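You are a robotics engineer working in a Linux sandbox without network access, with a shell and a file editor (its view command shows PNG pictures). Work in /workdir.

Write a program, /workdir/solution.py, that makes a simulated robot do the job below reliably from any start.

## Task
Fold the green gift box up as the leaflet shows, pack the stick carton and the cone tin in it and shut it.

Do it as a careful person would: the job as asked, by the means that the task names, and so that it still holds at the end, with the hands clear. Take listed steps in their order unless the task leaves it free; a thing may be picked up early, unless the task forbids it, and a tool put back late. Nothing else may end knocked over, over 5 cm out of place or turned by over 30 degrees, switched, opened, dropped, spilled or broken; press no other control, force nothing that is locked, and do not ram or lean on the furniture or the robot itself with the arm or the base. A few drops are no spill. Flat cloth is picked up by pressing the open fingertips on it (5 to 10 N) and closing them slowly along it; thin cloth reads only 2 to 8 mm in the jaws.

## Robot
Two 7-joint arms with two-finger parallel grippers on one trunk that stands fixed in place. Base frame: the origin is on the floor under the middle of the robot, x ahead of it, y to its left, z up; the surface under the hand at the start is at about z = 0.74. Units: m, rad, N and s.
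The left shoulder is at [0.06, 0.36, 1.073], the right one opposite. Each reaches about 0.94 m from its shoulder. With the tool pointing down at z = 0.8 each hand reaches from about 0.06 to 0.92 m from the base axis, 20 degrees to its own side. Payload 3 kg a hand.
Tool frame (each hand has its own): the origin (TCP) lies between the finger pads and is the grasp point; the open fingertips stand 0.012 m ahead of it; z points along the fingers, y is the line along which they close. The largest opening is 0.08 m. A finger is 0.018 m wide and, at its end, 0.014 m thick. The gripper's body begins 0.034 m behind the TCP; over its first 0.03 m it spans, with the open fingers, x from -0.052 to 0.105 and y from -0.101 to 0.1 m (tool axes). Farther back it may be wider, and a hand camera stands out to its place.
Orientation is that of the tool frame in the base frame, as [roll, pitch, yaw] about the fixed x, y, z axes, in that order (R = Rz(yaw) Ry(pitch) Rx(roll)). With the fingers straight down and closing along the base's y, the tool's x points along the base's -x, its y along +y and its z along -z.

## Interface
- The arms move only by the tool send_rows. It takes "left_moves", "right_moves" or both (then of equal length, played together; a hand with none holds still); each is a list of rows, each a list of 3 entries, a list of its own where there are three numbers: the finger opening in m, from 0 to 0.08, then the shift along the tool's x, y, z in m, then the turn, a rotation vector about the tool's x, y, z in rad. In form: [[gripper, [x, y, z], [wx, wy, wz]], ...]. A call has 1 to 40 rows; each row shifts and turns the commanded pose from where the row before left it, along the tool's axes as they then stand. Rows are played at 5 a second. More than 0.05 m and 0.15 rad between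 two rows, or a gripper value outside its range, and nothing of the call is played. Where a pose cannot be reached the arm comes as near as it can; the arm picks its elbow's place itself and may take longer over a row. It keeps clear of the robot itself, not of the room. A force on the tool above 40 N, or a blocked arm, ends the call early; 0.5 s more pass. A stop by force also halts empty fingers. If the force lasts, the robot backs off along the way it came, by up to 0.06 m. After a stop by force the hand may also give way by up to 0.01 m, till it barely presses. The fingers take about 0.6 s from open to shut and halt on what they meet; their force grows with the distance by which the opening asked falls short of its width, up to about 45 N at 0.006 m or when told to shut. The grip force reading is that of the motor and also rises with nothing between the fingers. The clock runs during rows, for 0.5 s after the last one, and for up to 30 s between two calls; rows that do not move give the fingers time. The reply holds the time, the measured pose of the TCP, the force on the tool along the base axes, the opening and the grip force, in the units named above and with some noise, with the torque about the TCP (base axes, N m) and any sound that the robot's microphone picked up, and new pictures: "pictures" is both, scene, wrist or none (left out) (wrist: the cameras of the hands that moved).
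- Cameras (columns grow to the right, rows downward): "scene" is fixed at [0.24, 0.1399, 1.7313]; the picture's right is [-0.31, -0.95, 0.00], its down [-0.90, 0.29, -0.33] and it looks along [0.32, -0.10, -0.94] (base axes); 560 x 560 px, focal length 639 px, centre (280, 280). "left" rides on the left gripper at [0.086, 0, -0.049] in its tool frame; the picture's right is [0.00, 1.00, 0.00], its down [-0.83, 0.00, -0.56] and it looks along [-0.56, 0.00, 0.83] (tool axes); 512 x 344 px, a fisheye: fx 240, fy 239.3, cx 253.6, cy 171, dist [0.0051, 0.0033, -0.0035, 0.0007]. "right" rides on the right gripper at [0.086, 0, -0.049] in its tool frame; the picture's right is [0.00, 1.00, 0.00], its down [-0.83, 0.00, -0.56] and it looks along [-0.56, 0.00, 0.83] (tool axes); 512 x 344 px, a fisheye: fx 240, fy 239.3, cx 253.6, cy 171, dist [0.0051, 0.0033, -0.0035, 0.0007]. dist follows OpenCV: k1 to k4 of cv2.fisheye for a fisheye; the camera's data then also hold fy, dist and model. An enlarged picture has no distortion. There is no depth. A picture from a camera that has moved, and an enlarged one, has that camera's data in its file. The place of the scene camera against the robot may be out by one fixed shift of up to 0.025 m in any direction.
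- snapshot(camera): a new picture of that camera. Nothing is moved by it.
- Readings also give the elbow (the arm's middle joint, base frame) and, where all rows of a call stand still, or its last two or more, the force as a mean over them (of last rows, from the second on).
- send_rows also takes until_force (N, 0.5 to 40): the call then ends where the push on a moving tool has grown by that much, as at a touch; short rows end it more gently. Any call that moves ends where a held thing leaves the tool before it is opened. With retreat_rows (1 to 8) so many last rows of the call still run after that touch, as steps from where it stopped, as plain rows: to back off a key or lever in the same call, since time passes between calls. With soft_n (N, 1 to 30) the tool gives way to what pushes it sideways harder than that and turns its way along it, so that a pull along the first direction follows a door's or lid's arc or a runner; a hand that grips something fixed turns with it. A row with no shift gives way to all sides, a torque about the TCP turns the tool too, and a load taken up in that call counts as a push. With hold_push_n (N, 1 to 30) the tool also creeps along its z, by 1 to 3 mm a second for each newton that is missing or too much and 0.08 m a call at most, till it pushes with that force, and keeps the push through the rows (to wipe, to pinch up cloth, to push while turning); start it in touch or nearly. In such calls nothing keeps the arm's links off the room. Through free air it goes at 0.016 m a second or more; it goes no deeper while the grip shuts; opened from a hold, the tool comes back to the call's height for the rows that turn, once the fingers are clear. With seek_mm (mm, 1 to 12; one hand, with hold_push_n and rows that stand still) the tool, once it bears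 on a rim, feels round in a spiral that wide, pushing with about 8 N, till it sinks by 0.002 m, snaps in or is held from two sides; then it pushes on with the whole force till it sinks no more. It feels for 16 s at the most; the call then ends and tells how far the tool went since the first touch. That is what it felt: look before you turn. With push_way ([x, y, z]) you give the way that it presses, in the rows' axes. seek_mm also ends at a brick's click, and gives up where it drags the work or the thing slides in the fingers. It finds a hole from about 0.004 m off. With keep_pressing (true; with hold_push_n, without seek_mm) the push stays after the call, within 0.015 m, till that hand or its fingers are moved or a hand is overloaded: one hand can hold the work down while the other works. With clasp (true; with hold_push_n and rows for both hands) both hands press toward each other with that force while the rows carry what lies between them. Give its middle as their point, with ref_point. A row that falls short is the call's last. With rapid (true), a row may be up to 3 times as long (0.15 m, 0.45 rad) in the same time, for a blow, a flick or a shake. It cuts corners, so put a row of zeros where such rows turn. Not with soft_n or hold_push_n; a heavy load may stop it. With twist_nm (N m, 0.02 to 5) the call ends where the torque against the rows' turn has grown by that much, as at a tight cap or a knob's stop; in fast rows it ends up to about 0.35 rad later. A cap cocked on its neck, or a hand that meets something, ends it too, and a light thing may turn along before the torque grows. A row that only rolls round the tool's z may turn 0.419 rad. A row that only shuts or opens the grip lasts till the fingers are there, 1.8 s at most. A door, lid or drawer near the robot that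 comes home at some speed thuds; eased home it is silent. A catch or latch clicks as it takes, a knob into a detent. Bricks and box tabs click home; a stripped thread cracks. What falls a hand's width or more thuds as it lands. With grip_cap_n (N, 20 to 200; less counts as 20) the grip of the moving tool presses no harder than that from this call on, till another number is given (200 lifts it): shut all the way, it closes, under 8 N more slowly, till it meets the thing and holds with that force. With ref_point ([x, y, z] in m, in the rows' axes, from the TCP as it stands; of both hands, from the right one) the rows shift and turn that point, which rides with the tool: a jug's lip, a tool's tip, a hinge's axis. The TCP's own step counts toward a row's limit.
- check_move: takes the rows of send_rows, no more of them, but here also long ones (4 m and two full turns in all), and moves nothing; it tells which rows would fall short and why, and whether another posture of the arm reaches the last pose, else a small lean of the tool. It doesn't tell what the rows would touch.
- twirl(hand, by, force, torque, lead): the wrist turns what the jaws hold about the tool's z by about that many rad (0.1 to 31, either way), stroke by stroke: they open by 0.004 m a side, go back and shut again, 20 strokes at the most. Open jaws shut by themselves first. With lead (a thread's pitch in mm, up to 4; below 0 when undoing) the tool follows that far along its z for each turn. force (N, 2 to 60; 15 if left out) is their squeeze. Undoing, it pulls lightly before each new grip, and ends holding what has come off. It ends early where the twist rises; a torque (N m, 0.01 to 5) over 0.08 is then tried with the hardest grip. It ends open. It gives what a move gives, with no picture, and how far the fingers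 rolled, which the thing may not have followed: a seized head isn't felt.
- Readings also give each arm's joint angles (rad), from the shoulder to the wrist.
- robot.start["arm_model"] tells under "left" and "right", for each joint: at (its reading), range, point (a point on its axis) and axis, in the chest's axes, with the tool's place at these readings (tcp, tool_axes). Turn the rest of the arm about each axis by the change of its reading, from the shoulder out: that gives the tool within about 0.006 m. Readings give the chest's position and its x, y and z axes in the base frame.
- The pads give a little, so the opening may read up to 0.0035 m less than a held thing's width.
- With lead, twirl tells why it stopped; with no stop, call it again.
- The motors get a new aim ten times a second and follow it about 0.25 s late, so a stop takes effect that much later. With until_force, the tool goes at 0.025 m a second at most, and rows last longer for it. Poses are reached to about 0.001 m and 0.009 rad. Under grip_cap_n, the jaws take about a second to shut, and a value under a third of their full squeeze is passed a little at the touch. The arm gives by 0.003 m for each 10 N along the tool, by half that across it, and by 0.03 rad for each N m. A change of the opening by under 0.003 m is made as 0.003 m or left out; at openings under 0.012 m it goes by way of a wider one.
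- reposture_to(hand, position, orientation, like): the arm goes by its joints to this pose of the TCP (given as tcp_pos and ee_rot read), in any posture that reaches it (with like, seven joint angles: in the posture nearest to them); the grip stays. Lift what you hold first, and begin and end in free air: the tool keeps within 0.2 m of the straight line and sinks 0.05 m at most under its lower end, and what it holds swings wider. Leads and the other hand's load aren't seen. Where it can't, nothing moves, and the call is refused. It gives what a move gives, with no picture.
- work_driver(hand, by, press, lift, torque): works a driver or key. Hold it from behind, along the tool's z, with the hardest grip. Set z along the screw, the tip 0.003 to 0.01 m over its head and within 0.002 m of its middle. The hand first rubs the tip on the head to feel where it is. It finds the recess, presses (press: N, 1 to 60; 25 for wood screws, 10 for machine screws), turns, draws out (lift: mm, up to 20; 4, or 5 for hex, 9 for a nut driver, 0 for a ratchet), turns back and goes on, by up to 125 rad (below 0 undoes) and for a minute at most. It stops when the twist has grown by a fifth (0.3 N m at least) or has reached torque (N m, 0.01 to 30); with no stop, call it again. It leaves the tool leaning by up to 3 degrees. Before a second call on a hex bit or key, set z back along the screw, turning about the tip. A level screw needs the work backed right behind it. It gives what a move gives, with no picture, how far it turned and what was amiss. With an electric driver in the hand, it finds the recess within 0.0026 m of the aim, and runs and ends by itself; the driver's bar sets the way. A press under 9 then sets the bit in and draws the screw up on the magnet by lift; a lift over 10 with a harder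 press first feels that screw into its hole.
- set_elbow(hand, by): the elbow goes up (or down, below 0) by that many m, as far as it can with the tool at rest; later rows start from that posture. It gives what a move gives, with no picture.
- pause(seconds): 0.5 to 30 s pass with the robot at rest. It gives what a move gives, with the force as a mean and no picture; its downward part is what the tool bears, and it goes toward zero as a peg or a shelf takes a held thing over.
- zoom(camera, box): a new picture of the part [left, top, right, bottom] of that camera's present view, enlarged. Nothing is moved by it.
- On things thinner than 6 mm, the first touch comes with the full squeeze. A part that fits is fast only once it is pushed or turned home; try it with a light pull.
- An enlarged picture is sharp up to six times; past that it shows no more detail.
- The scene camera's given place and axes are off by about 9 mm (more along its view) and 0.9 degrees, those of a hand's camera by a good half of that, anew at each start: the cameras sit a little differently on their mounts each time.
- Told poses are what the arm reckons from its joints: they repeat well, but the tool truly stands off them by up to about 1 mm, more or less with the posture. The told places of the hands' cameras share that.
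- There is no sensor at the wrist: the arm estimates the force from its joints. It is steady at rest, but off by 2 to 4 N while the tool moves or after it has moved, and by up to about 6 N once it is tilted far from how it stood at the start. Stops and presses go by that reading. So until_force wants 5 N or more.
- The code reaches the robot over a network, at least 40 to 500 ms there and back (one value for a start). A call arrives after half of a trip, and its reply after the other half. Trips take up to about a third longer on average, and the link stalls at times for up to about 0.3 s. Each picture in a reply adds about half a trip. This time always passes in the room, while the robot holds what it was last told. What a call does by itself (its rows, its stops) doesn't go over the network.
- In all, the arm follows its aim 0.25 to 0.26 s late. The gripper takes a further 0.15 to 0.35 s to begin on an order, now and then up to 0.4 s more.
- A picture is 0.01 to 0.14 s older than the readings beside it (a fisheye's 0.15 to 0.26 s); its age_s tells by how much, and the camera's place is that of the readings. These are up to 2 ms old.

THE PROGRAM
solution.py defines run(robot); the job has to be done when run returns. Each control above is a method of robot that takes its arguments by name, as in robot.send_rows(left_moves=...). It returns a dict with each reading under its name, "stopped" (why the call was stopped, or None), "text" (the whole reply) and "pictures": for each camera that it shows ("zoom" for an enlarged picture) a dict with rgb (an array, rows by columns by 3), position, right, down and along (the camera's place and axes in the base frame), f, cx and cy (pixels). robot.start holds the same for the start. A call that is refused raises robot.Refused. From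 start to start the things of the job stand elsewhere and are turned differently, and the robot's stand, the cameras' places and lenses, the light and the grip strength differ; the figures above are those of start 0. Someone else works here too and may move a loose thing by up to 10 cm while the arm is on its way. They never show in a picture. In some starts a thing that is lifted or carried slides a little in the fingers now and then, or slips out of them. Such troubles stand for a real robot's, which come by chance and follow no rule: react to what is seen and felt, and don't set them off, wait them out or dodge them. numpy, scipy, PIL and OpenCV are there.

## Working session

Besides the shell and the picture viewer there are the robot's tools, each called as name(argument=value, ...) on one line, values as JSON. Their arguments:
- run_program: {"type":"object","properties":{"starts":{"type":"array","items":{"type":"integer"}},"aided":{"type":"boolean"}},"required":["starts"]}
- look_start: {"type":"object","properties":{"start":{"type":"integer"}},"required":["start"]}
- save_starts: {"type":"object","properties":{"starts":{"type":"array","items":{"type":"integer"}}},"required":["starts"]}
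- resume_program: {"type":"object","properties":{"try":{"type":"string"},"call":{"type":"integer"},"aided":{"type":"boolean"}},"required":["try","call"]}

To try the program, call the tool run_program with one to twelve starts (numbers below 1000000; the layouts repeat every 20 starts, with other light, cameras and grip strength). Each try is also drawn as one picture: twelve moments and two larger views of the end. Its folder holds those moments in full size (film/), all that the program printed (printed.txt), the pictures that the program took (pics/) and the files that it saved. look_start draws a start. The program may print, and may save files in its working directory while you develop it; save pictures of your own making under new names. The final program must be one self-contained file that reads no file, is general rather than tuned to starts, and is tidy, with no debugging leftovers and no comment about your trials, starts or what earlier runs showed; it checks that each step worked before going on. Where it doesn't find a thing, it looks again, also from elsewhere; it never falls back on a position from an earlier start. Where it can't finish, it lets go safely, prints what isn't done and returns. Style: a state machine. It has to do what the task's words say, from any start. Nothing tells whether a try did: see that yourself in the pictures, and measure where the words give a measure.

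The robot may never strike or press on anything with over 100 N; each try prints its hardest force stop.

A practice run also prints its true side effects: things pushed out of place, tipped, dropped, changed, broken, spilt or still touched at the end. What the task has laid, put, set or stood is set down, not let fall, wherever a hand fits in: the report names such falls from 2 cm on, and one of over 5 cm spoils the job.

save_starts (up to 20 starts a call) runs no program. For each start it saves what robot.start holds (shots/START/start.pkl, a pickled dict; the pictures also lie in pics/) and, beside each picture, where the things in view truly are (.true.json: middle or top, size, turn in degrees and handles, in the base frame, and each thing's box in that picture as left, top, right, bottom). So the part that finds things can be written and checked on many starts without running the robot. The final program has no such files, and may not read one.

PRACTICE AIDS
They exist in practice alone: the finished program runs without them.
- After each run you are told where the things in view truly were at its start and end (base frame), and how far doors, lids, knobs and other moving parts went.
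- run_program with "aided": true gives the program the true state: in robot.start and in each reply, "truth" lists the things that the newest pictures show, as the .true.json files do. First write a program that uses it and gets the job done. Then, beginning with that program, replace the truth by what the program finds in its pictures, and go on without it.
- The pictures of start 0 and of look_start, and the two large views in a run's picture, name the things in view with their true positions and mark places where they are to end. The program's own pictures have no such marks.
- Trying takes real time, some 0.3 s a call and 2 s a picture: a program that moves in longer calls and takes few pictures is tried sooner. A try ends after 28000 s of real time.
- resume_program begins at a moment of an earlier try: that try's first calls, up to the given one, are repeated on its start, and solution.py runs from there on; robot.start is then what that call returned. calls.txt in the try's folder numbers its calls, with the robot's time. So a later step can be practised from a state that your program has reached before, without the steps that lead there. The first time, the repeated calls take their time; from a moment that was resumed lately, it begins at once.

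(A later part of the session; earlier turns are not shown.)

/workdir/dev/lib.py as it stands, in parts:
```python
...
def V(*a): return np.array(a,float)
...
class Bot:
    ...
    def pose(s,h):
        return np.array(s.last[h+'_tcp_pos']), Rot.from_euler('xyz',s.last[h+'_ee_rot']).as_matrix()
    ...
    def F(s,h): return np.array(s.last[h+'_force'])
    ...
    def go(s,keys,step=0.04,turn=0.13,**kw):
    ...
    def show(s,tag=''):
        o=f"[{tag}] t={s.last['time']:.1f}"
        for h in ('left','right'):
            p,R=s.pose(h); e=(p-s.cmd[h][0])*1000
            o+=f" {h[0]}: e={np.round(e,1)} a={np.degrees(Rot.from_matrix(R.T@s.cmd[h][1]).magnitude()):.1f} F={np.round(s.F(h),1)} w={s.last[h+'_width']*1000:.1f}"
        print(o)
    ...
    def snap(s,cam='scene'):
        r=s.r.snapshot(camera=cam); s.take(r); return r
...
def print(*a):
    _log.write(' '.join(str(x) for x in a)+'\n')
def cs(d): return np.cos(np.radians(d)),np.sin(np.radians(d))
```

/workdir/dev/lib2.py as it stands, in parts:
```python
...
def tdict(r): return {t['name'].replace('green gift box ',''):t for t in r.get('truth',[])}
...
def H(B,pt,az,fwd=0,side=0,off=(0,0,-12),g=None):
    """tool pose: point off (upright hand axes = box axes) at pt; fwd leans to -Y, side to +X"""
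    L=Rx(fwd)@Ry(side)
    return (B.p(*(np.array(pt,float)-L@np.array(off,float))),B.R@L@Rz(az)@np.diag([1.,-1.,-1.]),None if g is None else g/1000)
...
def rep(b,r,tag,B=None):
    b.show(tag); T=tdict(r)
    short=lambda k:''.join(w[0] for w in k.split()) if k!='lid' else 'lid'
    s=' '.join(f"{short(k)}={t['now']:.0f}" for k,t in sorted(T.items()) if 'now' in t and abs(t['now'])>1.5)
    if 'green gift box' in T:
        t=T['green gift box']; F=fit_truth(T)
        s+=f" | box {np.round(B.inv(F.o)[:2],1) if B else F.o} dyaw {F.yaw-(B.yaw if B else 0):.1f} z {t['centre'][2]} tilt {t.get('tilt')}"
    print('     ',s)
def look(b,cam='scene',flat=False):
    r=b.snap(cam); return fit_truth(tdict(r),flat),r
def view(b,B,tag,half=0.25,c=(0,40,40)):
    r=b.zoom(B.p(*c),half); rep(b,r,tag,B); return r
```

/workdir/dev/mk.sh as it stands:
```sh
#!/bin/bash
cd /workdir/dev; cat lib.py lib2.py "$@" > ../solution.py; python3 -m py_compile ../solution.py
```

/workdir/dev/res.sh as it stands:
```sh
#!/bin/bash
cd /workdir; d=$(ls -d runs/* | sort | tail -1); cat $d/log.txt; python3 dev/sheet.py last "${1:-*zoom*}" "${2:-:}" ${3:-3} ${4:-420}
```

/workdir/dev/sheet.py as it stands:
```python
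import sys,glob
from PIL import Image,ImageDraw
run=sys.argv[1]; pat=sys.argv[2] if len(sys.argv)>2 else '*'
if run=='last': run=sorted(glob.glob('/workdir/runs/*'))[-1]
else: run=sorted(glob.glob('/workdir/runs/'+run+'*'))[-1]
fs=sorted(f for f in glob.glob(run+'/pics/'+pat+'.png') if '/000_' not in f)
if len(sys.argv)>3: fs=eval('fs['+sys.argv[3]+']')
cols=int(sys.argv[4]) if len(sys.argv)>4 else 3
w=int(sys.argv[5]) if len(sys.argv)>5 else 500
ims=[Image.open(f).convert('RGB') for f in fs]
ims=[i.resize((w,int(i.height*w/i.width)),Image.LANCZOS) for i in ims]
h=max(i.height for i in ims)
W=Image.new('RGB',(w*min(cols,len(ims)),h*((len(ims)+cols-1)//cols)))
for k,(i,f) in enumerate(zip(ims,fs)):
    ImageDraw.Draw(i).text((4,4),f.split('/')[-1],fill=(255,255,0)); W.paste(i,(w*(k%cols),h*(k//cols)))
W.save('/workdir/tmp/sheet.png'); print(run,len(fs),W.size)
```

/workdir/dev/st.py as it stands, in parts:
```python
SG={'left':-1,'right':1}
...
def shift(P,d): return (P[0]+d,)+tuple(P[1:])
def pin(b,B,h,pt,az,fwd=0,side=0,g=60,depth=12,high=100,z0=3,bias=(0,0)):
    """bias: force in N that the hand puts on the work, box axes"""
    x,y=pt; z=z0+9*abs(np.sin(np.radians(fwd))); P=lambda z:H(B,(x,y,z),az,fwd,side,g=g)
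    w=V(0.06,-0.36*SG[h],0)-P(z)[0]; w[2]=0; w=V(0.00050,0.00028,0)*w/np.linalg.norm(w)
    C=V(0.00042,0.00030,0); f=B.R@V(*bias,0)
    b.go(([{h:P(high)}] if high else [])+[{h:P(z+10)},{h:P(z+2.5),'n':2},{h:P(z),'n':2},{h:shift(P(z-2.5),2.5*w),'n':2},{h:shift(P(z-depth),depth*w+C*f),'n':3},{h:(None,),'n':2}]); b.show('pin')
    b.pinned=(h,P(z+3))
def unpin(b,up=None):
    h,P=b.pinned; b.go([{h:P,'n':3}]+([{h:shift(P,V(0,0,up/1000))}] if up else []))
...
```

```bash
cd /workdir/dev; cat > s2.py <<'E'
ip=np.interp
def err(b,B,h): return B.R.T@(b.pose(h)[0]-b.cmd[h][0])*1000
def table(b,B,P,z=-1.5):
    """P(z)->keys dict; returns tip height at which each hand just touches"""
    b.go([P(10),{**P(2.5),'n':2},{**P(z),'n':4},P(z)])
    return {h:z+err(b,B,h)[2] for h in P(0) if h in SG}
def stepA(b,B,pic='none'):
    h='left'; L=60.2; X=22
    P=lambda y,z,ln=0: H(B,(X,y,z),-90,ln,0,(0,9,-12),0)
    b.go([{'right':H(B,(120,40,140),0,g=70),h:P(-135,120)},{'right':H(B,(X,25,90),90,-20,g=70),h:P(-125,40)}])
    pin(b,B,'right',(X,25),90,fwd=-20,g=70,high=0,depth=13,bias=(0,-6))
    z=table(b,B,lambda z:{h:P(-121.5,z)})[h]-0.2
    y=-116.7+3.5
    b.go([{h:P(-119.5,z+0.4)},{h:P(y,z),'n':5},{h:(None,)}]); e=err(b,B,h); print('edge z %.1f e'%z,e,b.F(h))
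    y0=y+e[1]+L
    def arc(a):
        c,s=cs(a); ln=ip(a,[15,50],[0,22]); sl=ip(a,[38,70],[0,14]); pre=ip(a,[0,12,45,70],[4,5.5,5.5,0]); f=min(ln,90-a)
        z0=ip(a,[0,40],[z,0])
        return P(y0-(L-pre)*c-1.5*s+sl*cs(f)[1],z0+1.5+(L-pre)*s-1.5*c-sl*cs(f)[0],ln)
    for S in ([0,1,2.5,4.5,7,10,13,16,20,24,28],[32,36,40,44,48],[52,56,60,65,70],[76,82,88,94,100],[106,112,117,121]):
        r=b.go([{h:arc(a)} for a in S+S[-1:]],pictures='wrist'); rep(b,r,f'A {S[-1]}',B)
    b.go([{h:arc(a)} for a in (112,102,92)]+[{h:P(-80,55,22)},{h:P(-100,130,10)}]); view(b,B,'A rest')
    unpin(b,110)
def chain(tb):
    """tuck edge (y,z) and tuck direction while a level push turns the back wall to tb"""
    m=min(tb,24.5); l=t=0
    for i in range(20):
        d=[np.array(cs(a)) for a in (tb,tb+l,tb+l+t)]; n=np.array([cs(8)[1],cs(8)[0]])
        a2=54.1*d[2]@n; a1=a2+109.8*d[1]@n; a0=a1+61.2*d[0]@n
        l=m*a1/a0*210/194; t=m*a2/a0*210/185
    return V(56.5,1.5)+61.2*d[0]+109.8*d[1]+54.1*d[2],tb+l+t
def stepB(b,B):
    h='right'; X=0
    P=lambda y,z,ln=0,g=0: H(B,(X,y,z),0,-ln,0,(0,-14,-12),g)
    b.go([{h:P(290,110),'left':H(B,(X,-8,110),-90,20,g=70)},{h:P(288,30)}])
    pin(b,B,'left',(X,-8),-90,fwd=20,g=70,high=0,depth=10,bias=(0,2))
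    z=table(b,B,lambda z:{h:P(286.5,z)})[h]-0.2
    y=281.6-3
    b.go([{h:P(284.5,z+0.4)},{h:P(y,z),'n':5},{h:(None,)}]); e=err(b,B,h); print('edge z %.1f e'%z,e,b.F(h))
    dy=y+e[1]-281.6
    def arc(a):
        E,d=chain(a); c,s=cs(d); sl=ip(d,[50,90],[0,14]); pre=ip(d,[0,50,80],[2.5,2.5,0])
        return P(dy+E[0]+1.5*s-pre*c,ip(a,[0,20],[z,0])+E[1]-1.5*c-pre*s-sl)
    for S in ([0,0.25,0.6,1.1,1.8,2.8,4,5.5,7.5,10],[12.5,15,18,21,24.5],[29,34,39,44,50],[56,62,68,74,80]):
        b.go([{h:arc(a)} for a in S+S[-1:]]); view(b,B,f'B {S[-1]}',c=(0,80,80))
    b.go([{h:shift(arc(80),B.R@V(0,0.05,0.0))},{h:shift(arc(80),B.R@V(0,0.12,-0.02))},{h:shift(arc(80),B.R@V(0,0.2,-0.04))}]); view(b,B,'B rest',c=(0,80,80))
E
cat > e17.py <<'E'
def run(robot):
    b=Bot(robot); B,r=look(b,flat=True); b.strict=True
    try:
        stepA(b,B)
        B,r=look(b); print('calls',b.n,B.o,B.yaw)
    except Abort: view(b,B,'abort')
E
./mk.sh st.py s2.py e17.py
```

```text
(no output)
```

resume_program(try="022_start3", call=4, aided=true)

```text
start 3: the program ran to its end; ended at 38 s after 12 calls; force stops 0; side effects: gift mailer is still touched; picture: runs/029_start3/film.png
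truly, at the start (base frame, m): green gift box middle [0.414, 0.024, 0.741], turned -93.0 degrees; stick carton middle [0.451, 0.382, 0.749], turned -108.0 degrees; green gift box inside top [0.418, 0.023, 0.743], turned -93.0 degrees; cone tin middle [0.603, -0.231, 0.749], turned 101.0 degrees; green gift box right lid wing middle [0.581, -0.104, 0.741], turned to 0.0 degrees (shut 90.0, open 0.0); green gift box right back ear middle [0.493, -0.11, 0.741], turned to 0.0 degrees (shut 90.0, open 0.0); green gift box right outer wall middle [0.407, -0.115, 0.741], turned to 0.0 degrees (shut 90.0, open 0.0); green gift box right wall top middle [0.405, -0.149, 0.741], turned to 0.0 degrees (shut 90.0, open 0.0); green gift box lid middle [0.586, 0.015, 0.741], turned to -0.0 degrees (shut 90.0, open 0.0); green gift box back wall middle [0.501, 0.019, 0.741], turned to -0.0 degrees (shut 90.0, open 0.0); green gift box right inner wall middle [0.404, -0.182, 0.741], turned to 0.0 degrees (shut 90.0, open 0.0); green gift box tuck flap middle [0.668, 0.011, 0.741], turned to -0.0 degrees (shut 90.0, open 0.0); green gift box left lid wing middle [0.593, 0.134, 0.741], turned to 0.0 degrees (shut 90.0, open 0.0); green gift box left back ear middle [0.506, 0.149, 0.741], turned to 0.0 degrees (shut 90.0, open 0.0); leaflet middle [0.818, -0.014, 0.873], turned -94.0 degrees; green gift box left inner wall middle [0.424, 0.23, 0.741], turned to 0.0 degrees (shut 90.0, open 0.0)
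truly, at the end (base frame, m): green gift box middle [0.387, 0.006, 0.741], turned -90.0 degrees; stick carton middle [0.451, 0.382, 0.749], turned -108.0 degrees; green gift box inside top [0.391, 0.006, 0.743], turned -90.0 degrees; cone tin middle [0.603, -0.231, 0.749], turned 101.0 degrees; green gift box front wall middle [0.301, 0.006, 0.747], turned to 10.8 degrees (shut 90.0, open 0.0); green gift box back wall middle [0.475, 0.005, 0.742], turned to 0.1 degrees (shut 90.0, open 0.0); green gift box right front ear middle [0.302, -0.124, 0.747], turned to 0.1 degrees (shut 90.0, open 0.0); green gift box right outer wall middle [0.387, -0.133, 0.742], turned to 0.3 degrees (shut 90.0, open 0.0); green gift box right back ear middle [0.473, -0.125, 0.742], turned to 0.2 degrees (shut 90.0, open 0.0); green gift box lid middle [0.56, 0.005, 0.742], turned to -0.1 degrees (shut 90.0, open 0.0); green gift box right wall top middle [0.387, -0.167, 0.742], turned to -0.0 degrees (shut 90.0, open 0.0); green gift box left front ear middle [0.302, 0.136, 0.747], turned to 0.0 degrees (shut 90.0, open 0.0); green gift box left back ear middle [0.473, 0.135, 0.742], turned to 0.2 degrees (shut 90.0, open 0.0); green gift box left outer wall middle [0.388, 0.145, 0.742], turned to 0.3 degrees (shut 90.0, open 0.0); green gift box right lid wing middle [0.56, -0.114, 0.742], turned to 0.0 degrees (shut 90.0, open 0.0); green gift box right inner wall middle [0.387, -0.201, 0.742], turned to -0.0 degrees (shut 90.0, open 0.0)
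truly, parts that move: green gift box right lid wing turns from 90 (shut) to 0 (open) degrees: 0 at the start, 0 to 0 on the way, 0 at the end; green gift box right back ear turns from 90 (shut) to 0 (open) degrees: 0 at the start, 0 to 0.2 on the way, 0.2 at the end; green gift box right outer wall turns from 90 (shut) to 0 (open) degrees: 0 at the start, 0 to 0.3 on the way, 0.3 at the end; green gift box right wall top turns from 90 (shut) to 0 (open) degrees: 0 at the start, 0 to 0 on the way, -0 at the end; green gift box lid turns from 90 (shut) to 0 (open) degrees: -0 at the start, -0.1 to -0 on the way, -0.1 at the end; green gift box back wall turns from 90 (shut) to 0 (open) degrees: -0 at the start, -0 to 0.1 on the way, 0.1 at the end; green gift box right inner wall turns from 90 (shut) to 0 (open) degrees: 0 at the start, 0 to 0 on the way, -0 at the end; green gift box tuck flap turns from 90 (shut) to 0 (open) degrees: -0 at the start, -0 to -0 on the way, -0 at the end
```

```bash
/workdir/dev/res.sh '*png' ':' 3 420
```

```text
[pin] t=19.7 l: e=[ 0.7 -0.7  0.7] a=0.6 F=[1.5 0.3 0. ] w=0.0 r: e=[ 5.6  2.6 12.7] a=1.1 F=[ 4.5  2.8 24.9] w=69.8
edge z 0.1 e [ 1.5621 -4.1029  1.    ] [-14.4  -0.8   1.4]
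[A 28] t=28.2 l: e=[-4.3 -0.6  0.8] a=0.5 F=[-14.    1.4   0.7] w=0.0 r: e=[ 6.7  2.6 12.6] a=1.3 F=[ 8.9  2.1 24.1] w=69.4
      fw=24 | box [-0.1  1.4] dyaw -0.3 z 0.741 tilt 0
[A 48] t=30.5 l: e=[ 1.3 -0.9  0.6] a=0.4 F=[ 0.3  1.4 -0.6] w=0.0 r: e=[ 6.6  2.6 12.6] a=1.2 F=[ 7.4  1.4 25.1] w=69.4
      fw=11 | box [-0.1  1.4] dyaw -0.3 z 0.741 tilt 0
[A 70] t=32.7 l: e=[ 0.8 -0.5  0.7] a=0.2 F=[ 0.6 -0.9 -1.1] w=0.0 r: e=[ 6.5  2.6 12.6] a=1.2 F=[ 7.1  0.8 26.1] w=69.4
      fw=11 | box [-0.1  1.4] dyaw -0.3 z 0.741 tilt 0
[A 100] t=34.9 l: e=[ 0.8 -1.   0.7] a=0.2 F=[ 0.7 -0.4 -3.4] w=0.0 r: e=[ 6.4  2.5 12.6] a=1.2 F=[ 6.9  1.  25.9] w=69.4
      fw=11 | box [-0.1  1.2] dyaw -0.5 z 0.741 tilt 0
NOTE left hand out of reach, approached as far as the arm can: row 3 (row 3: the arm would meet the other arm; short by 0.004 m and 0.0 rad)
[ABORT] t=36.6 l: e=[0. 0. 0.] a=0.0 F=[ 0.9 -1.8 -0.6] w=0.0 r: e=[ 6.3  2.5 12.6] a=1.2 F=[ 6.7  0.9 25.9] w=69.4
[abort] t=36.6 l: e=[0. 0. 0.] a=0.0 F=[ 0.9 -1.8 -0.6] w=0.0 r: e=[ 6.3  2.5 12.6] a=1.2 F=[ 6.7  0.9 25.9] w=69.4
      fw=11 | box [-0.1  1. ] dyaw -0.5 z 0.741 tilt 0Traceback (most recent call last):
  File "/workdir/dev/sheet.py", line 12, in <module>
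    h=max(i.height for i in ims)
ValueError: max() iterable argument is empty
```

```bash
cd /workdir; cat dev/sheet.py; ls runs/029*/pics | grep png; python3 dev/sheet.py last '*t' ':4' 2 600
```

```text
import sys,glob
from PIL import Image,ImageDraw
run=sys.argv[1]; pat=sys.argv[2] if len(sys.argv)>2 else '*'
if run=='last': run=sorted(glob.glob('/workdir/runs/*'))[-1]
else: run=sorted(glob.glob('/workdir/runs/'+run+'*'))[-1]
fs=sorted(f for f in glob.glob(run+'/pics/'+pat+'.png') if '/000_' not in f)
if len(sys.argv)>3: fs=eval('fs['+sys.argv[3]+']')
cols=int(sys.argv[4]) if len(sys.argv)>4 else 3
w=int(sys.argv[5]) if len(sys.argv)>5 else 500
ims=[Image.open(f).convert('RGB') for f in fs]
ims=[i.resize((w,int(i.height*w/i.width)),Image.LANCZOS) for i in ims]
h=max(i.height for i in ims)
W=Image.new('RGB',(w*min(cols,len(ims)),h*((len(ims)+cols-1)//cols)))
for k,(i,f) in enumerate(zip(ims,fs)):
    ImageDraw.Draw(i).text((4,4),f.split('/')[-1],fill=(255,255,0)); W.paste(i,(w*(k%cols),h*(k//cols)))
W.save('/workdir/tmp/sheet.png'); print(run,len(fs),W.size)
006_scene.png
013_left.png
015_left.png
016_left.png
017_left.png
019_left.png
020_scene.png
021_zoom.png
/workdir/runs/029_start3 4 (1200, 806)
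```

View /workdir/tmp/sheet.png

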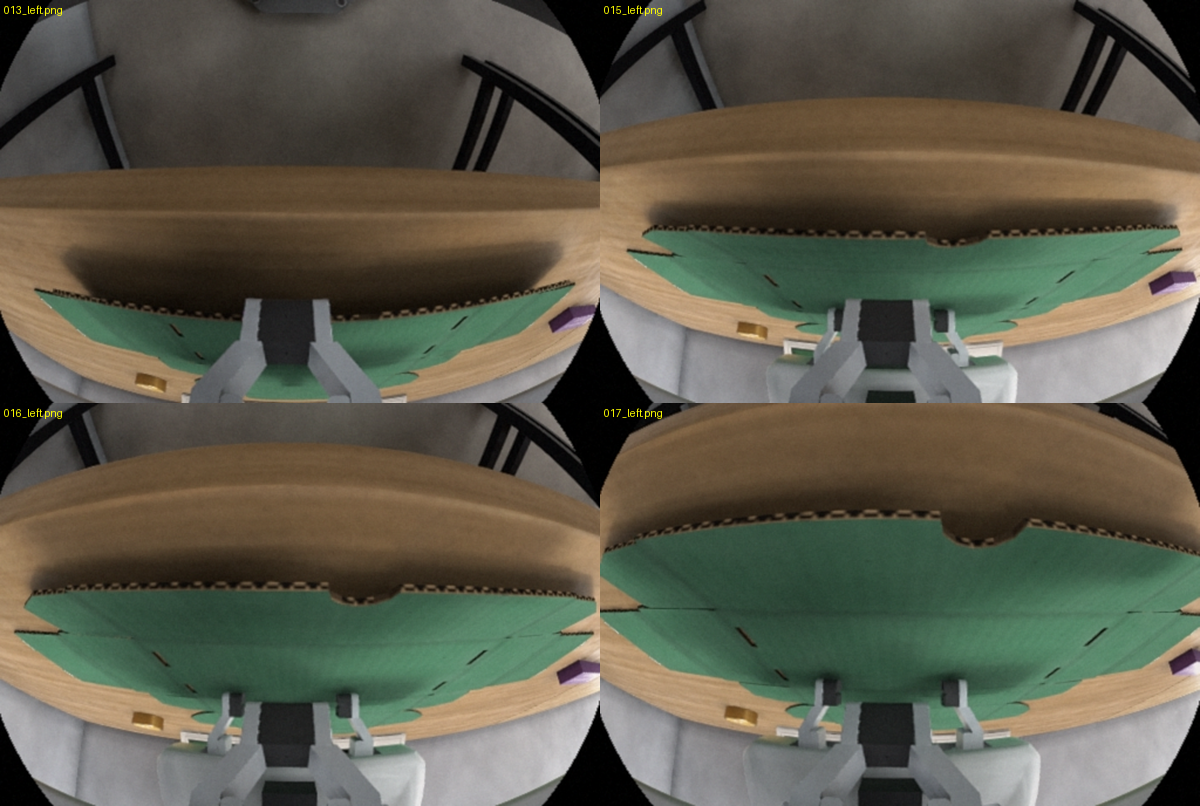

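```bash
cd /workdir/dev; python3 - <<'E'
s=open('s2.py').read()
a=s.index('def stepA'); c=s.index('def chain')
new='''def stepA(b,B,pic='none'):
    h='left'; L=60.2; X=0
    P=lambda y,z,ln=0: H(B,(X,y,z),-90,ln,0,(0,9,-12),26)
    b.go([{'right':H(B,(120,40,140),0,g=70),h:P(-135,120)},{'right':H(B,(X,30,90),90,-23,g=70),h:P(-125,40)}])
    pin(b,B,'right',(X,30),90,fwd=-23,g=70,high=0,depth=13,bias=(0,-6))
    z=table(b,B,lambda z:{h:P(-121.5,z)})[h]-0.2
    y=-116.7+3.5
    b.go([{h:P(-119.5,z+0.4)},{h:P(y,z),'n':5},{h:(None,)}]); e=err(b,B,h); print('edge z %.1f e'%z,e,b.F(h))
    y0=y+e[1]+L
    def arc(a,pre,sl=0,ln=0):
        c,s=cs(a); f=min(ln,90-a)
        return P(y0-(L-pre)*c-1.5*s+sl*cs(f)[1],z+1.5+(L-pre)*s-1.5*c-sl*cs(f)[0],ln)
    r=b.go([{h:arc(a,ip(a,[0,15],[4,6.5]))} for a in (0,1,2.5,4.5,7,10,13,16,20,24,28,32,36,39,39)],pictures='wrist'); rep(b,r,'first',B)
    r=b.go([{h:arc(30,3)},{h:arc(18,0)},{h:arc(12,-4)},{h:P(-121,z+2.5)}],pictures='wrist'); rep(b,r,'back',B)
    def arc2(a): return arc(a,ip(a,[11,20,45,70],[1.5,4,4,0]),ip(a,[35,70],[8,14]),ip(a,[12,50,90],[0,22,27]))
    b.go([{h:arc(11,0,8)},{h:arc2(11),'n':2}])
    for S in ([13,16,20,24,28,32,36],[40,45,50],[56,62,69],[76,84,92,100],[106,112,117,121]):
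        r=b.go([{h:arc2(a)} for a in S+S[-1:]],pictures='wrist'); rep(b,r,f'A {S[-1]}',B)
    b.go([{h:arc2(a)} for a in (112,102,92)]+[{h:P(-80,55,22)},{h:P(-100,130,10)}]); view(b,B,'A rest')
    unpin(b,110)
'''
open('s2.py','w').write(s[:a]+new+s[c:])
E
./mk.sh st.py s2.py e17.py
```

```text
(no output)
```

resume_program(try="022_start3", call=4, aided=true)

```text
start 3: the program ran to its end; ended at 48 s after 18 calls; force stops 0; side effects: none; picture: runs/030_start3/film.png
truly, at the start (base frame, m): green gift box middle [0.414, 0.024, 0.741], turned -93.0 degrees; stick carton middle [0.451, 0.382, 0.749], turned -108.0 degrees; green gift box inside top [0.418, 0.023, 0.743], turned -93.0 degrees; cone tin middle [0.603, -0.231, 0.749], turned 101.0 degrees; green gift box right lid wing middle [0.581, -0.104, 0.741], turned to 0.0 degrees (shut 90.0, open 0.0); green gift box right back ear middle [0.493, -0.11, 0.741], turned to 0.0 degrees (shut 90.0, open 0.0); green gift box right outer wall middle [0.407, -0.115, 0.741], turned to 0.0 degrees (shut 90.0, open 0.0); green gift box right wall top middle [0.405, -0.149, 0.741], turned to 0.0 degrees (shut 90.0, open 0.0); green gift box lid middle [0.586, 0.015, 0.741], turned to -0.0 degrees (shut 90.0, open 0.0); green gift box back wall middle [0.501, 0.019, 0.741], turned to -0.0 degrees (shut 90.0, open 0.0); green gift box right inner wall middle [0.404, -0.182, 0.741], turned to 0.0 degrees (shut 90.0, open 0.0); green gift box tuck flap middle [0.668, 0.011, 0.741], turned to -0.0 degrees (shut 90.0, open 0.0); green gift box left lid wing middle [0.593, 0.134, 0.741], turned to 0.0 degrees (shut 90.0, open 0.0); green gift box left back ear middle [0.506, 0.149,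 0.741], turned to 0.0 degrees (shut 90.0, open 0.0); leaflet middle [0.818, -0.014, 0.873], turned -94.0 degrees; green gift box left inner wall middle [0.424, 0.23, 0.741], turned to 0.0 degrees (shut 90.0, open 0.0)
truly, at the end (base frame, m): green gift box middle [0.387, 0.005, 0.741], turned -90.0 degrees; stick carton middle [0.451, 0.382, 0.749], turned -108.0 degrees; green gift box inside top [0.391, 0.005, 0.743], turned -90.0 degrees; green gift box front wall middle [0.316, 0.005, 0.768], turned to 60.5 degrees (shut 90.0, open 0.0); green gift box back wall middle [0.474, 0.005, 0.742], turned to 0.0 degrees (shut 90.0, open 0.0); green gift box right front ear middle [0.316, -0.125, 0.767], turned to 0.1 degrees (shut 90.0, open 0.0); green gift box left front ear middle [0.316, 0.135, 0.767], turned to 0.0 degrees (shut 90.0, open 0.0); green gift box lid middle [0.559, 0.005, 0.742], turned to -0.0 degrees (shut 90.0, open 0.0); green gift box right back ear middle [0.473, -0.125, 0.742], turned to 0.2 degrees (shut 90.0, open 0.0); green gift box left back ear middle [0.472, 0.135, 0.742], turned to 0.2 degrees (shut 90.0, open 0.0); green gift box right outer wall middle [0.387, -0.134, 0.742], turned to 0.2 degrees (shut 90.0, open 0.0); green gift box left outer wall middle [0.387, 0.144, 0.742], turned to 0.0 degrees (shut 90.0, open 0.0); green gift box right wall top middle [0.387, -0.168, 0.742], turned to -0.0 degrees (shut 90.0, open 0.0); green gift box left wall top middle [0.387, 0.178, 0.742], turned to -0.0 degrees (shut 90.0, open 0.0); green gift box left lid wing middle [0.56, 0.125, 0.742], turned to 0.2 degrees (shut 90.0, open 0.0); green gift box right lid wing middle [0.56, -0.114, 0.742], turned to 0.0 degrees (shut 90.0, open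 0.0)
truly, parts that move: green gift box right lid wing turns from 90 (shut) to 0 (open) degrees: 0 at the start, 0 to 0 on the way, 0 at the end; green gift box right back ear turns from 90 (shut) to 0 (open) degrees: 0 at the start, 0 to 0.2 on the way, 0.2 at the end; green gift box right outer wall turns from 90 (shut) to 0 (open) degrees: 0 at the start, 0 to 0.2 on the way, 0.2 at the end; green gift box right wall top turns from 90 (shut) to 0 (open) degrees: 0 at the start, 0 to 0 on the way, -0 at the end; green gift box lid turns from 90 (shut) to 0 (open) degrees: -0 at the start, -0 to -0 on the way, -0 at the end; green gift box back wall turns from 90 (shut) to 0 (open) degrees: -0 at the start, -0 to 0.2 on the way, 0 at the end; green gift box right inner wall turns from 90 (shut) to 0 (open) degrees: 0 at the start, 0 to 0 on the way, 0 at the end; green gift box tuck flap turns from 90 (shut) to 0 (open) degrees: -0 at the start, -0 to -0 on the way, -0 at the end
```

```bash
/workdir/dev/res.sh '*t' ':' 3 400
```

```text
[pin] t=19.3 l: e=[ 0.9 -0.8  0.1] a=0.5 F=[-0.7  0.3 -0.9] w=26.1 r: e=[ 5.6  2.4 12.7] a=0.9 F=[ 2.9  0.7 25.3] w=69.8
edge z 0.0 e [ 0.9619 -4.1263  0.5   ] [-16.2   1.    4.1]
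[first] t=27.9 l: e=[-5.4 -0.5  0.4] a=0.8 F=[-18.1   3.9   3. ] w=26.1 r: e=[ 7.5  2.5 12.8] a=1.3 F=[ 7.5  0.8 25.2] w=69.8
      fw=33 | box [0.1 1.8] dyaw -0.1 z 0.741 tilt 0
[back] t=29.8 l: e=[ 1.  -0.8 -0.1] a=0.5 F=[-0.8 -0.4 -0.9] w=26.1 r: e=[ 7.5  2.5 12.8] a=1.3 F=[ 6.6  1.1 25.8] w=69.8
      fw=13 | box [0.1 1.8] dyaw -0.1 z 0.741 tilt 0
[A 36] t=33.9 l: e=[-0.9 -0.8 -0.2] a=0.2 F=[-9.7  2.1 -2. ] w=26.1 r: e=[ 7.4  2.5 12.8] a=1.2 F=[ 8.4  1.8 22.7] w=69.8
      fw=35 | box [0.3 1.8] dyaw -0.2 z 0.741 tilt 0
[A 50] t=35.7 l: e=[-1.4 -1.1  0.9] a=0.3 F=[-8.8  0.9  1.6] w=26.1 r: e=[ 7.4  2.4 12.8] a=1.2 F=[ 8.1  1.3 24.1] w=69.8
      fw=48 | box [0.3 1.8] dyaw -0.2 z 0.741 tilt 0
[A 69] t=37.6 l: e=[-0.4 -1.7  0.2] a=0.2 F=[-3.5  1.4 -0.8] w=26.1 r: e=[ 7.3  2.4 12.8] a=1.2 F=[ 8.5  2.1 22. ] w=69.8
      fw=66 | box [0.3 1.8] dyaw -0.2 z 0.741 tilt 0
[A 100] t=39.6 l: e=[ 0.1 -1.4  0.7] a=0.3 F=[-4.4 -0.3  0.1] w=25.7 r: e=[ 7.2  2.4 12.8] a=1.2 F=[ 7.3  2.4 22.9] w=69.8
      fw=97 | box [0.3 1.8] dyaw -0.2 z 0.741 tilt 0
[A 121] t=41.6 l: e=[-0.1 -1.8  1.1] a=0.3 F=[-2.3  2.2  3.2] w=25.7 r: e=[ 7.2  2.4 12.8] a=1.2 F=[ 7.4  2.3 22.7] w=69.8
      fw=118 | box [0.3 1.8] dyaw -0.2 z 0.741 tilt 0
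[A rest] t=44.0 l: e=[ 1.4 -0.9 -0.4] a=0.1 F=[0.7 0.3 0.9] w=26.1 r: e=[ 7.   2.3 12.8] a=1.1 F=[ 6.2  1.6 22.5] w=69.8
      fw=61 | box [0.3 1.4] dyaw -0.2 z 0.741 tilt 0
calls 14 [0.3868 0.005  0.74  ] -90.0
/workdir/runs/030_start3 7 (1200, 804)
```

```bash
cd /workdir/dev; tail -4 ../runs/030_start3/calls.txt; cat > e18.py <<'E'
def run(robot):
    b=Bot(robot); B,r=look(b); b.strict=True; h='left'
    P=lambda y,z,ln=0: H(B,(0,y,z),-90,ln,0,(0,9,-12),26)
    def arc(a,r=46):
        c,s=cs(a); return P(-56.5-r*c-1.5*s,1.5+r*s-1.5*c,ip(a,[50,90,170],[27,22,8]))
    def ang(tag):
        r=b.snap('right'); T=tdict(r); print(tag,'t %.1f'%b.last['time'],'fw',T['front wall']['now'],'bw',T.get('back wall',{}).get('now'),'tilt',T.get('green gift box',{}).get('tilt'),'e',np.round(err(b,B,h),2),'F',b.F(h))
    def sweep(a0,a1,st=8):
        n=int(np.ceil(abs(a1-a0)/st)); b.go([{h:arc(a)} for a in np.linspace(a0,a1,n+1)[1:]]+[{h:(None,),'n':3}])
    try:
        b.go({'right':H(B,(0,125,80),90,-20,g=70),h:P(-112,70,27)})
        pin(b,B,'right',(0,125),90,fwd=-20,g=70,high=0,depth=9,bias=(0,-1))
        b.go([{h:P(-108,30,27)},{h:arc(45)},{h:(None,),'n':3}]); ang('start')
        for top,hold in ((118,0),(118,20),(140,0),(160,0),(172,0),(172,15)):
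            sweep(45,90); ang(' up 90'); sweep(90,top); ang(f' top {top}')
            if hold: robot.pause(seconds=hold); b.go({h:(None,),'n':3}); ang(' held')
            sweep(top,100); ang(' down 100'); sweep(100,45); ang('REST')
        robot.pause(seconds=25); ang('later')
    except Abort: view(b,B,'abort')
E
./mk.sh st.py s2.py e18.py
```

```text
19 44.4 s snapshot
20 44.9 s zoom
21 47.2 s send_rows
22 47.5 s snapshot
```

resume_program(try="030_start3", call=21, aided=true)

```text
start 3: the program ran to its end; ended at 138 s after 45 calls; force stops 1, the hardest at 47 N; side effects: gift mailer front is still touched; gift mailer lid is still touched; picture: runs/031_start3/film.png
truly, at the start (base frame, m): green gift box middle [0.414, 0.024, 0.741], turned -93.0 degrees; stick carton middle [0.451, 0.382, 0.749], turned -108.0 degrees; green gift box inside top [0.418, 0.023, 0.743], turned -93.0 degrees; cone tin middle [0.603, -0.231, 0.749], turned 101.0 degrees; green gift box right lid wing middle [0.581, -0.104, 0.741], turned to 0.0 degrees (shut 90.0, open 0.0); green gift box right back ear middle [0.493, -0.11, 0.741], turned to 0.0 degrees (shut 90.0, open 0.0); green gift box right outer wall middle [0.407, -0.115, 0.741], turned to 0.0 degrees (shut 90.0, open 0.0); green gift box right wall top middle [0.405, -0.149, 0.741], turned to 0.0 degrees (shut 90.0, open 0.0); green gift box lid middle [0.586, 0.015, 0.741], turned to -0.0 degrees (shut 90.0, open 0.0); green gift box back wall middle [0.501, 0.019, 0.741], turned to -0.0 degrees (shut 90.0, open 0.0); green gift box right inner wall middle [0.404, -0.182, 0.741], turned to 0.0 degrees (shut 90.0, open 0.0); green gift box tuck flap middle [0.668, 0.011, 0.741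], turned to -0.0 degrees (shut 90.0, open 0.0); green gift box left lid wing middle [0.593, 0.134, 0.741], turned to 0.0 degrees (shut 90.0, open 0.0); green gift box left back ear middle [0.506, 0.149, 0.741], turned to 0.0 degrees (shut 90.0, open 0.0); leaflet middle [0.818, -0.014, 0.873], turned -94.0 degrees; green gift box left inner wall middle [0.424, 0.23, 0.741], turned to 0.0 degrees (shut 90.0, open 0.0)
truly, at the end (base frame, m): green gift box middle [0.393, 0.003, 0.741], turned -89.0 degrees; stick carton middle [0.451, 0.382, 0.749], turned -108.0 degrees; green gift box inside top [0.397, 0.003, 0.743], turned -89.0 degrees; cone tin middle [0.603, -0.231, 0.749], turned 101.0 degrees; green gift box front wall middle [0.36, 0.003, 0.76], turned to 141.9 degrees (shut 90.0, open 0.0); green gift box back wall middle [0.48, 0.004, 0.741], turned to -0.0 degrees (shut 90.0, open 0.0); green gift box lid middle [0.565, 0.005, 0.741], turned to 0.0 degrees (shut 90.0, open 0.0); green gift box left front ear middle [0.354, 0.132, 0.765], turned to -14.8 degrees (shut 90.0, open 0.0); green gift box right lid wing middle [0.567, -0.115, 0.742], turned to 0.3 degrees (shut 90.0, open 0.0); green gift box left lid wing middle [0.565, 0.124, 0.742], turned to 0.3 degrees (shut 90.0, open 0.0); green gift box right front ear middle [0.357, -0.126, 0.765], turned to -14.8 degrees (shut 90.0, open 0.0); green gift box tuck flap middle [0.647, 0.006, 0.742], turned to 0.0 degrees (shut 90.0, open 0.0); green gift box right back ear middle [0.48, -0.126, 0.742], turned to 0.2 degrees (shut 90.0, open 0.0); green gift box left back ear middle [0.477, 0.134, 0.742], turned to 0.2 degrees (shut 90.0, open 0.0); green gift box left outer wall middle [0.392, 0.142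, 0.742], turned to 0.1 degrees (shut 90.0, open 0.0); green gift box right outer wall middle [0.394, -0.136, 0.742], turned to 0.0 degrees (shut 90.0, open 0.0)
truly, parts that move: green gift box right lid wing turns from 90 (shut) to 0 (open) degrees: 0 at the start, 0 to 0.3 on the way, 0.3 at the end; green gift box right back ear turns from 90 (shut) to 0 (open) degrees: 0 at the start, 0 to 0.2 on the way, 0.2 at the end; green gift box right outer wall turns from 90 (shut) to 0 (open) degrees: 0 at the start, -0.3 to 0.2 on the way, 0 at the end; green gift box right wall top turns from 90 (shut) to 0 (open) degrees: 0 at the start, 0 to 0 on the way, -0 at the end; green gift box lid turns from 90 (shut) to 0 (open) degrees: -0 at the start, -0 to 6.9 on the way, 0 at the end; green gift box back wall turns from 90 (shut) to 0 (open) degrees: -0 at the start, -0 to 7.1 on the way, -0 at the end; green gift box right inner wall turns from 90 (shut) to 0 (open) degrees: 0 at the start, 0 to 0 on the way, 0 at the end; green gift box tuck flap turns from 90 (shut) to 0 (open) degrees: -0 at the start, -0 to -0 on the way, 0 at the end
```

```bash
/workdir/dev/res.sh '*t' ':9' 3 400
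```

```text
[pin] t=53.4 l: e=[ 0.8 -0.3  0.1] a=0.3 F=[-0.4 -2.1  0.4] w=26.1 r: e=[3.6 1.9 8.8] a=0.7 F=[ 0.2  0.7 18.3] w=69.8
start t 55.5 fw 60.5 bw -0.0 tilt 0 e [0.2  0.95 0.23] F [ 0.5 -0.9  0.2]
 up 90 t 58.7 fw 66.5 bw 5.2 tilt 12 e [-0.1   0.04  0.55] F [-2.9  0.3 -2.1]
 top 118 t 61.5 fw 117.3 bw 2.9 tilt 4 e [-0.   -0.64  0.46] F [-6.9 -0.6 -0.8]
 down 100 t 64.0 fw 96.5 bw 2.5 tilt 3 e [-0.2   0.09  0.4 ] F [-1.1  2.  -1.8]
REST t 67.5 fw 63.7 bw 0.0 tilt 0 e [-0.3   1.05  0.83] F [ 1.4 -0.1  1. ]
 up 90 t 70.7 fw 71.3 bw 4.6 tilt 10 e [-0.5   0.04  0.45] F [-1.9  0.1 -1.4]
 top 118 t 73.4 fw 125.0 bw 7.1 tilt 12 e [ 0.1  -2.74  1.06] F [-8.8 -1.4 -0.6]
 held t 96.3 fw 125.7 bw 7.1 tilt 12 e [-0.   -2.34  0.96] F [-7.4 -1.2 -1. ]
 down 100 t 98.9 fw 92.5 bw 5.4 tilt 10 e [0.1  0.09 0.3 ] F [-2.  -0.4 -0.2]
REST t 102.3 fw 73.6 bw 0.1 tilt 0 e [-0.3   0.55  0.53] F [-0.3  0.8  0.6]
 up 90 t 105.5 fw 85.4 bw 2.1 tilt 3 e [-0.3   0.64  0.55] F [-2.4  0.8 -1. ]
 top 140 t 108.9 fw 137.1 bw 1.6 tilt 2 e [ 0.1  -2.46  1.46] F [-6.4 -1.   1.2]
 down 100 t 111.9 fw 97.7 bw 0.9 tilt 1 e [-0.1   0.19  0.8 ] F [ 2.1 -1.3  0.2]
REST t 115.3 fw 78.1 bw 0.1 tilt 0 e [-0.5   0.75  0.53] F [1.3 0.5 0.8]
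 up 90 t 118.5 fw 86.8 bw 1.0 tilt 1 e [-0.2  -0.06  0.45] F [-0.3 -0.1 -1.6]
 top 160 t 122.2 fw 146.3 bw -0.0 tilt 0 e [-0.   -4.71  9.36] F [-18.3   5.3  26.1]
 down 100 t 125.8 fw 97.7 bw -0.0 tilt 0 e [-0.8  -0.11  0.7 ] F [ 0.  -1.3  0.3]
REST t 129.2 fw 83.6 bw -0.0 tilt 0 e [-0.3   0.75  0.73] F [ 1.2 -1.2  0.3]
 up 90 t 132.6 fw 88.2 bw 0.1 tilt 0 e [-0.   -0.06  0.95] F [-0.5  0.4 -0.6]
NOTE stopped in row 12 (left hand): the force on the tool passed its limit at 47 N (the readings are from after the stop); the commanded pose is now the measured one
[ABORT] t=136.3 l: e=[0. 0. 0.] a=0.0 F=[ 0.2 -0.1  5.5] w=26.1 r: e=[0. 0. 0.] a=0.0 F=[-3.   0.4  4.2] w=69.8
[abort] t=136.3 l: e=[0. 0. 0.] a=0.0 F=[ 0.2 -0.1  5.5] w=26.1 r: e=[0. 0. 0.] a=0.0 F=[-3.   0.4  4.2] w=69.8
      fw=142 lfe=-15 rfe=-15 | box [2.  6.4] dyaw 0.6 z 0.741 tilt 0
/workdir/runs/031_start3 9 (1200, 804)
```

```bash
cd /workdir/dev; cat > s2.py <<'E'
ip=np.interp
def err(b,B,h): return B.R.T@(b.pose(h)[0]-b.cmd[h][0])*1000
def table(b,B,P,z=-1.5):
    b.go([P(10),{**P(2.5),'n':2},{**P(z),'n':4},P(z)])
    return {h:z+err(b,B,h)[2] for h in P(0) if h in SG}
def edge_arc(P,y0,z,u,L):
    def arc(a,pre,sl=0,ln=0):
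        c,s=cs(a); f=min(ln,90-a)
        return P(y0+u*((L-pre)*c+1.5*s-sl*cs(f)[1]),z+1.5+(L-pre)*s-1.5*c-sl*cs(f)[0],ln)
    return arc
def stepA(b,B):
    h='left'; L=60.2; X=0
    P=lambda y,z,ln=0: H(B,(X,y,z),-90,ln,0,(0,9,-12),26)
    b.go([{'right':H(B,(120,40,140),0,g=70),h:P(-135,120)},{'right':H(B,(X,33,90),90,-24,g=70),h:P(-125,40)}])
    pin(b,B,'right',(X,33),90,fwd=-24,g=70,high=0,depth=13,bias=(0,-6))
    z=table(b,B,lambda z:{h:P(-121.5,z)})[h]-0.2
    y=-116.7+3.5
    b.go([{h:P(-119.5,z+0.4)},{h:P(y,z),'n':5},{h:(None,)}]); e=err(b,B,h); print('edge z %.1f e'%z,e,b.F(h))
    arc=edge_arc(P,y+e[1]+L,z,-1,L)
    b.go([{h:arc(a,ip(a,[0,15],[4,5.5]))} for a in (0,1,2.5,4.5,7,10,13,16,20,24,28,32,36,39,39)]); b.show('first')
    def arc2(a): return arc(a,ip(a,[11,20,45,70],[1.5,3,3,0]),ip(a,[35,70],[8,12]),ip(a,[12,50,90],[0,22,29]))
    b.go([{h:arc(30,3)},{h:arc(18,0)},{h:arc(12,-4)},{h:P(-121,z+2.5)},{h:arc(11,0,8)},{h:arc2(11),'n':2}]+[{h:arc2(a)} for a in [13,16,20,25,30,36,43,51,60,70,81,92,103,113,122,129,134,137,137]],pictures='wrist'); rep(b,b.last,'top',B)
    b.r.pause(seconds=8)
    b.go([{h:arc2(a)} for a in (125,110,95,80,70)]+[{h:P(-95,55,22)},{h:P(-100,130,10)}])
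    unpin(b,110); view(b,B,'A rest')
def chain(tb,t0=13,psi=5):
    f=lambda a:min(a,0.45*a+5); g=lambda m:max(m,(m-5)/0.45); l=t=0
    for i in range(30):
        d=[np.array(cs(a)) for a in (tb,tb+l,tb+l+t)]; n=np.array([cs(psi)[1],cs(psi)[0]])
        a2=54.1*d[2]@n; a1=a2+109.8*d[1]@n; a0=a1+61.2*d[0]@n; m=f(tb)+8*d[1][0]
        l=max(0,g(m*a1/a0*210/194-4*d[1][0])); t=max(t0+m*a2/a0*210/185,g(m*a2/a0*210/185))
    return V(56.5,1.5)+61.2*d[0]+109.8*d[1]+54.1*d[2],tb+l+t
def stepB(b,B):
    h='right'; X=0; L=54.1
    P=lambda y,z,ln=0,g=0: H(B,(X,y,z),0,-ln,0,(0,-14,-12),g)
    b.go([{h:P(200,140),'left':H(B,(X,-22,110),-90,20,g=70)},{h:P(287,30)}])
    pin(b,B,'left',(X,-18),-90,fwd=20,g=70,high=0,depth=11,bias=(0,3))
    z=table(b,B,lambda z:{h:P(286.5,z)})[h]-0.2
    y=281.6-3
    b.go([{h:P(284.5,z+0.4)},{h:P(y,z),'n':5},{h:(None,)}]); e=err(b,B,h); print('edge z %.1f e'%z,e,b.F(h))
    dy=y+e[1]-281.6; arc=edge_arc(P,227.5+dy,z,1,L)
    b.go([{h:arc(a,ip(a,[0,15],[3.5,4.5]))} for a in (0,1,2.5,4.5,7,10,13,16,20,24,28,32,36,39,39)]); view(b,B,'first',c=(0,100,40))
    b.go([{h:arc(30,3)},{h:arc(18,0)},{h:arc(12,-4)},{h:P(286,z+2.5)}]); view(b,B,'set',c=(0,100,40))
    def arc2(a):
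        E,d=chain(a); c,s=cs(d)
        return P(dy+E[0]+1.5*s-2*c,z+E[1]-1.5*c-ip(d,[30,80],[9,22]))
    b.go([{h:P(279+dy,z+3),'n':2}])
    for S in ([0.3,1,2,3.5,5.5,8,11,14,18],[22,27,32,38],[44,50,56,62]):
        b.go([{h:arc2(a)} for a in S+S[-1:]]); view(b,B,f'B {S[-1]}',c=(0,80,80))
    b.go([{h:arc2(a)} for a in (52,42,32)]+[{h:P(275,110)}]); view(b,B,'B rest',c=(0,80,80))
    Q=lambda y,z,ln=0: H(B,(X,y,z),0,ln,0,(0,-101,34),0)
    b.go([{h:Q(195,54)}]); view(b,B,'dozer',c=(0,80,80))
    for y,z,ln in ((120,54,0),(75,54,0),(45,54,5),(28,46,12),(18,41,16)):
        b.go([{h:Q(y,z,ln),'step':0.012},{h:(None,)}]); view(b,B,f'dozer {y}',c=(0,60,80))
    b.r.pause(seconds=8)
    b.go([{h:Q(45,54,5),'step':0.012},{h:Q(140,54),'step':0.02}]); view(b,B,'end',c=(0,60,80))
    unpin(b,60)
E
cat > e17.py <<'E'
def run(robot):
    b=Bot(robot); B,r=look(b,flat=True); b.strict=True
    try:
        stepA(b,B)
        B,r=look(b); print('calls',b.n,B.o,B.yaw)
        stepB(b,B)
    except Abort: view(b,B,'abort')
E
./mk.sh st.py s2.py e17.py
```

```text
(no output)
```

resume_program(try="022_start3", call=4, aided=true)

```text
start 3: the program ran to its end; ended at 28 s after 8 calls; force stops 1, the hardest at 40 N; side effects: gift mailer is still touched; picture: runs/032_start3/film.png
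truly, at the start (base frame, m): green gift box middle [0.414, 0.024, 0.741], turned -93.0 degrees; stick carton middle [0.451, 0.382, 0.749], turned -108.0 degrees; green gift box inside top [0.418, 0.023, 0.743], turned -93.0 degrees; cone tin middle [0.603, -0.231, 0.749], turned 101.0 degrees; green gift box right lid wing middle [0.581, -0.104, 0.741], turned to 0.0 degrees (shut 90.0, open 0.0); green gift box right back ear middle [0.493, -0.11, 0.741], turned to 0.0 degrees (shut 90.0, open 0.0); green gift box right outer wall middle [0.407, -0.115, 0.741], turned to 0.0 degrees (shut 90.0, open 0.0); green gift box right wall top middle [0.405, -0.149, 0.741], turned to 0.0 degrees (shut 90.0, open 0.0); green gift box lid middle [0.586, 0.015, 0.741], turned to -0.0 degrees (shut 90.0, open 0.0); green gift box back wall middle [0.501, 0.019, 0.741], turned to -0.0 degrees (shut 90.0, open 0.0); green gift box right inner wall middle [0.404, -0.182, 0.741], turned to 0.0 degrees (shut 90.0, open 0.0); green gift box tuck flap middle [0.668, 0.011, 0.741], turned to -0.0 degrees (shut 90.0, open 0.0); green gift box left lid wing middle [0.593, 0.134, 0.741], turned to 0.0 degrees (shut 90.0, open 0.0); green gift box left back ear middle [0.506, 0.149, 0.741], turned to 0.0 degrees (shut 90.0, open 0.0); leaflet middle [0.818, -0.014, 0.873], turned -94.0 degrees; green gift box left inner wall middle [0.424, 0.23, 0.741], turned to 0.0 degrees (shut 90.0, open 0.0)
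truly, at the end (base frame, m): green gift box middle [0.389, 0.005, 0.741], turned -90.0 degrees; stick carton middle [0.451, 0.382, 0.749], turned -108.0 degrees; green gift box inside top [0.393, 0.005, 0.743], turned -90.0 degrees; cone tin middle [0.603, -0.231, 0.749], turned 101.0 degrees; green gift box front wall middle [0.302, 0.005, 0.742], turned to 0.0 degrees (shut 90.0, open 0.0); green gift box back wall middle [0.476, 0.005, 0.741], turned to 0.0 degrees (shut 90.0, open 0.0); green gift box lid middle [0.561, 0.006, 0.742], turned to 0.0 degrees (shut 90.0, open 0.0); green gift box right front ear middle [0.304, -0.125, 0.742], turned to 0.1 degrees (shut 90.0, open 0.0); green gift box left front ear middle [0.303, 0.135, 0.742], turned to 0.0 degrees (shut 90.0, open 0.0); green gift box right back ear middle [0.475, -0.124, 0.742], turned to 0.1 degrees (shut 90.0, open 0.0); green gift box left back ear middle [0.474, 0.135, 0.742], turned to 0.2 degrees (shut 90.0, open 0.0); green gift box right outer wall middle [0.389, -0.134, 0.742], turned to 0.1 degrees (shut 90.0, open 0.0); green gift box left outer wall middle [0.388, 0.144, 0.742], turned to 0.3 degrees (shut 90.0, open 0.0); green gift box right wall top middle [0.39, -0.168, 0.742], turned to -0.0 degrees (shut 90.0, open 0.0); green gift box left wall top middle [0.388, 0.178, 0.742], turned to -0.0 degrees (shut 90.0, open 0.0); green gift box right lid wing middle [0.562, -0.114, 0.742], turned to 0.0 degrees (shut 90.0, open 0.0)
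truly, parts that move: green gift box right lid wing turns from 90 (shut) to 0 (open) degrees: 0 at the start, 0 to 0 on the way, 0 at the end; green gift box right back ear turns from 90 (shut) to 0 (open) degrees: 0 at the start, 0 to 0.1 on the way, 0.1 at the end; green gift box right outer wall turns from 90 (shut) to 0 (open) degrees: 0 at the start, 0 to 0.1 on the way, 0.1 at the end; green gift box right wall top turns from 90 (shut) to 0 (open) degrees: 0 at the start, 0 to 0 on the way, -0 at the end; green gift box lid turns from 90 (shut) to 0 (open) degrees: -0 at the start, -0 to -0 on the way, 0 at the end; green gift box back wall turns from 90 (shut) to 0 (open) degrees: -0 at the start, -0 to -0 on the way, 0 at the end; green gift box right inner wall turns from 90 (shut) to 0 (open) degrees: 0 at the start, 0 to 0 on the way, 0 at the end; green gift box tuck flap turns from 90 (shut) to 0 (open) degrees: -0 at the start, -0 to -0 on the way, -0 at the end
```

```bash
/workdir/dev/res.sh '*zoom' ':' 4 380
```

```text
[pin] t=19.2 l: e=[ 0.7 -1.2 -0.1] a=0.5 F=[ 1.6  0.2 -2. ] w=26.1 r: e=[ 5.8  2.3 12.7] a=1.0 F=[ 4.9  2.4 23.9] w=69.8
edge z 0.0 e [ 1.0616 -4.2267  0.5   ] [-16.5   1.8   5.4]
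NOTE stopped in row 10 (right hand): the force on the tool passed its limit at 40 N (the readings are from after the stop); the commanded pose is now the measured one
[ABORT] t=26.7 l: e=[0. 0. 0.] a=0.0 F=[-0.1  0.7 -0.5] w=26.1 r: e=[0. 0. 0.] a=0.0 F=[-2.8 -1.5  4.7] w=69.4
[abort] t=26.7 l: e=[0. 0. 0.] a=0.0 F=[-0.1  0.7 -0.5] w=26.1 r: e=[0. 0. 0.] a=0.0 F=[-2.8 -1.5  4.7] w=69.4
       | box [0.5 2.4] dyaw -0.2 z 0.741 tilt 0
/workdir/runs/032_start3 1 (380, 380)
```

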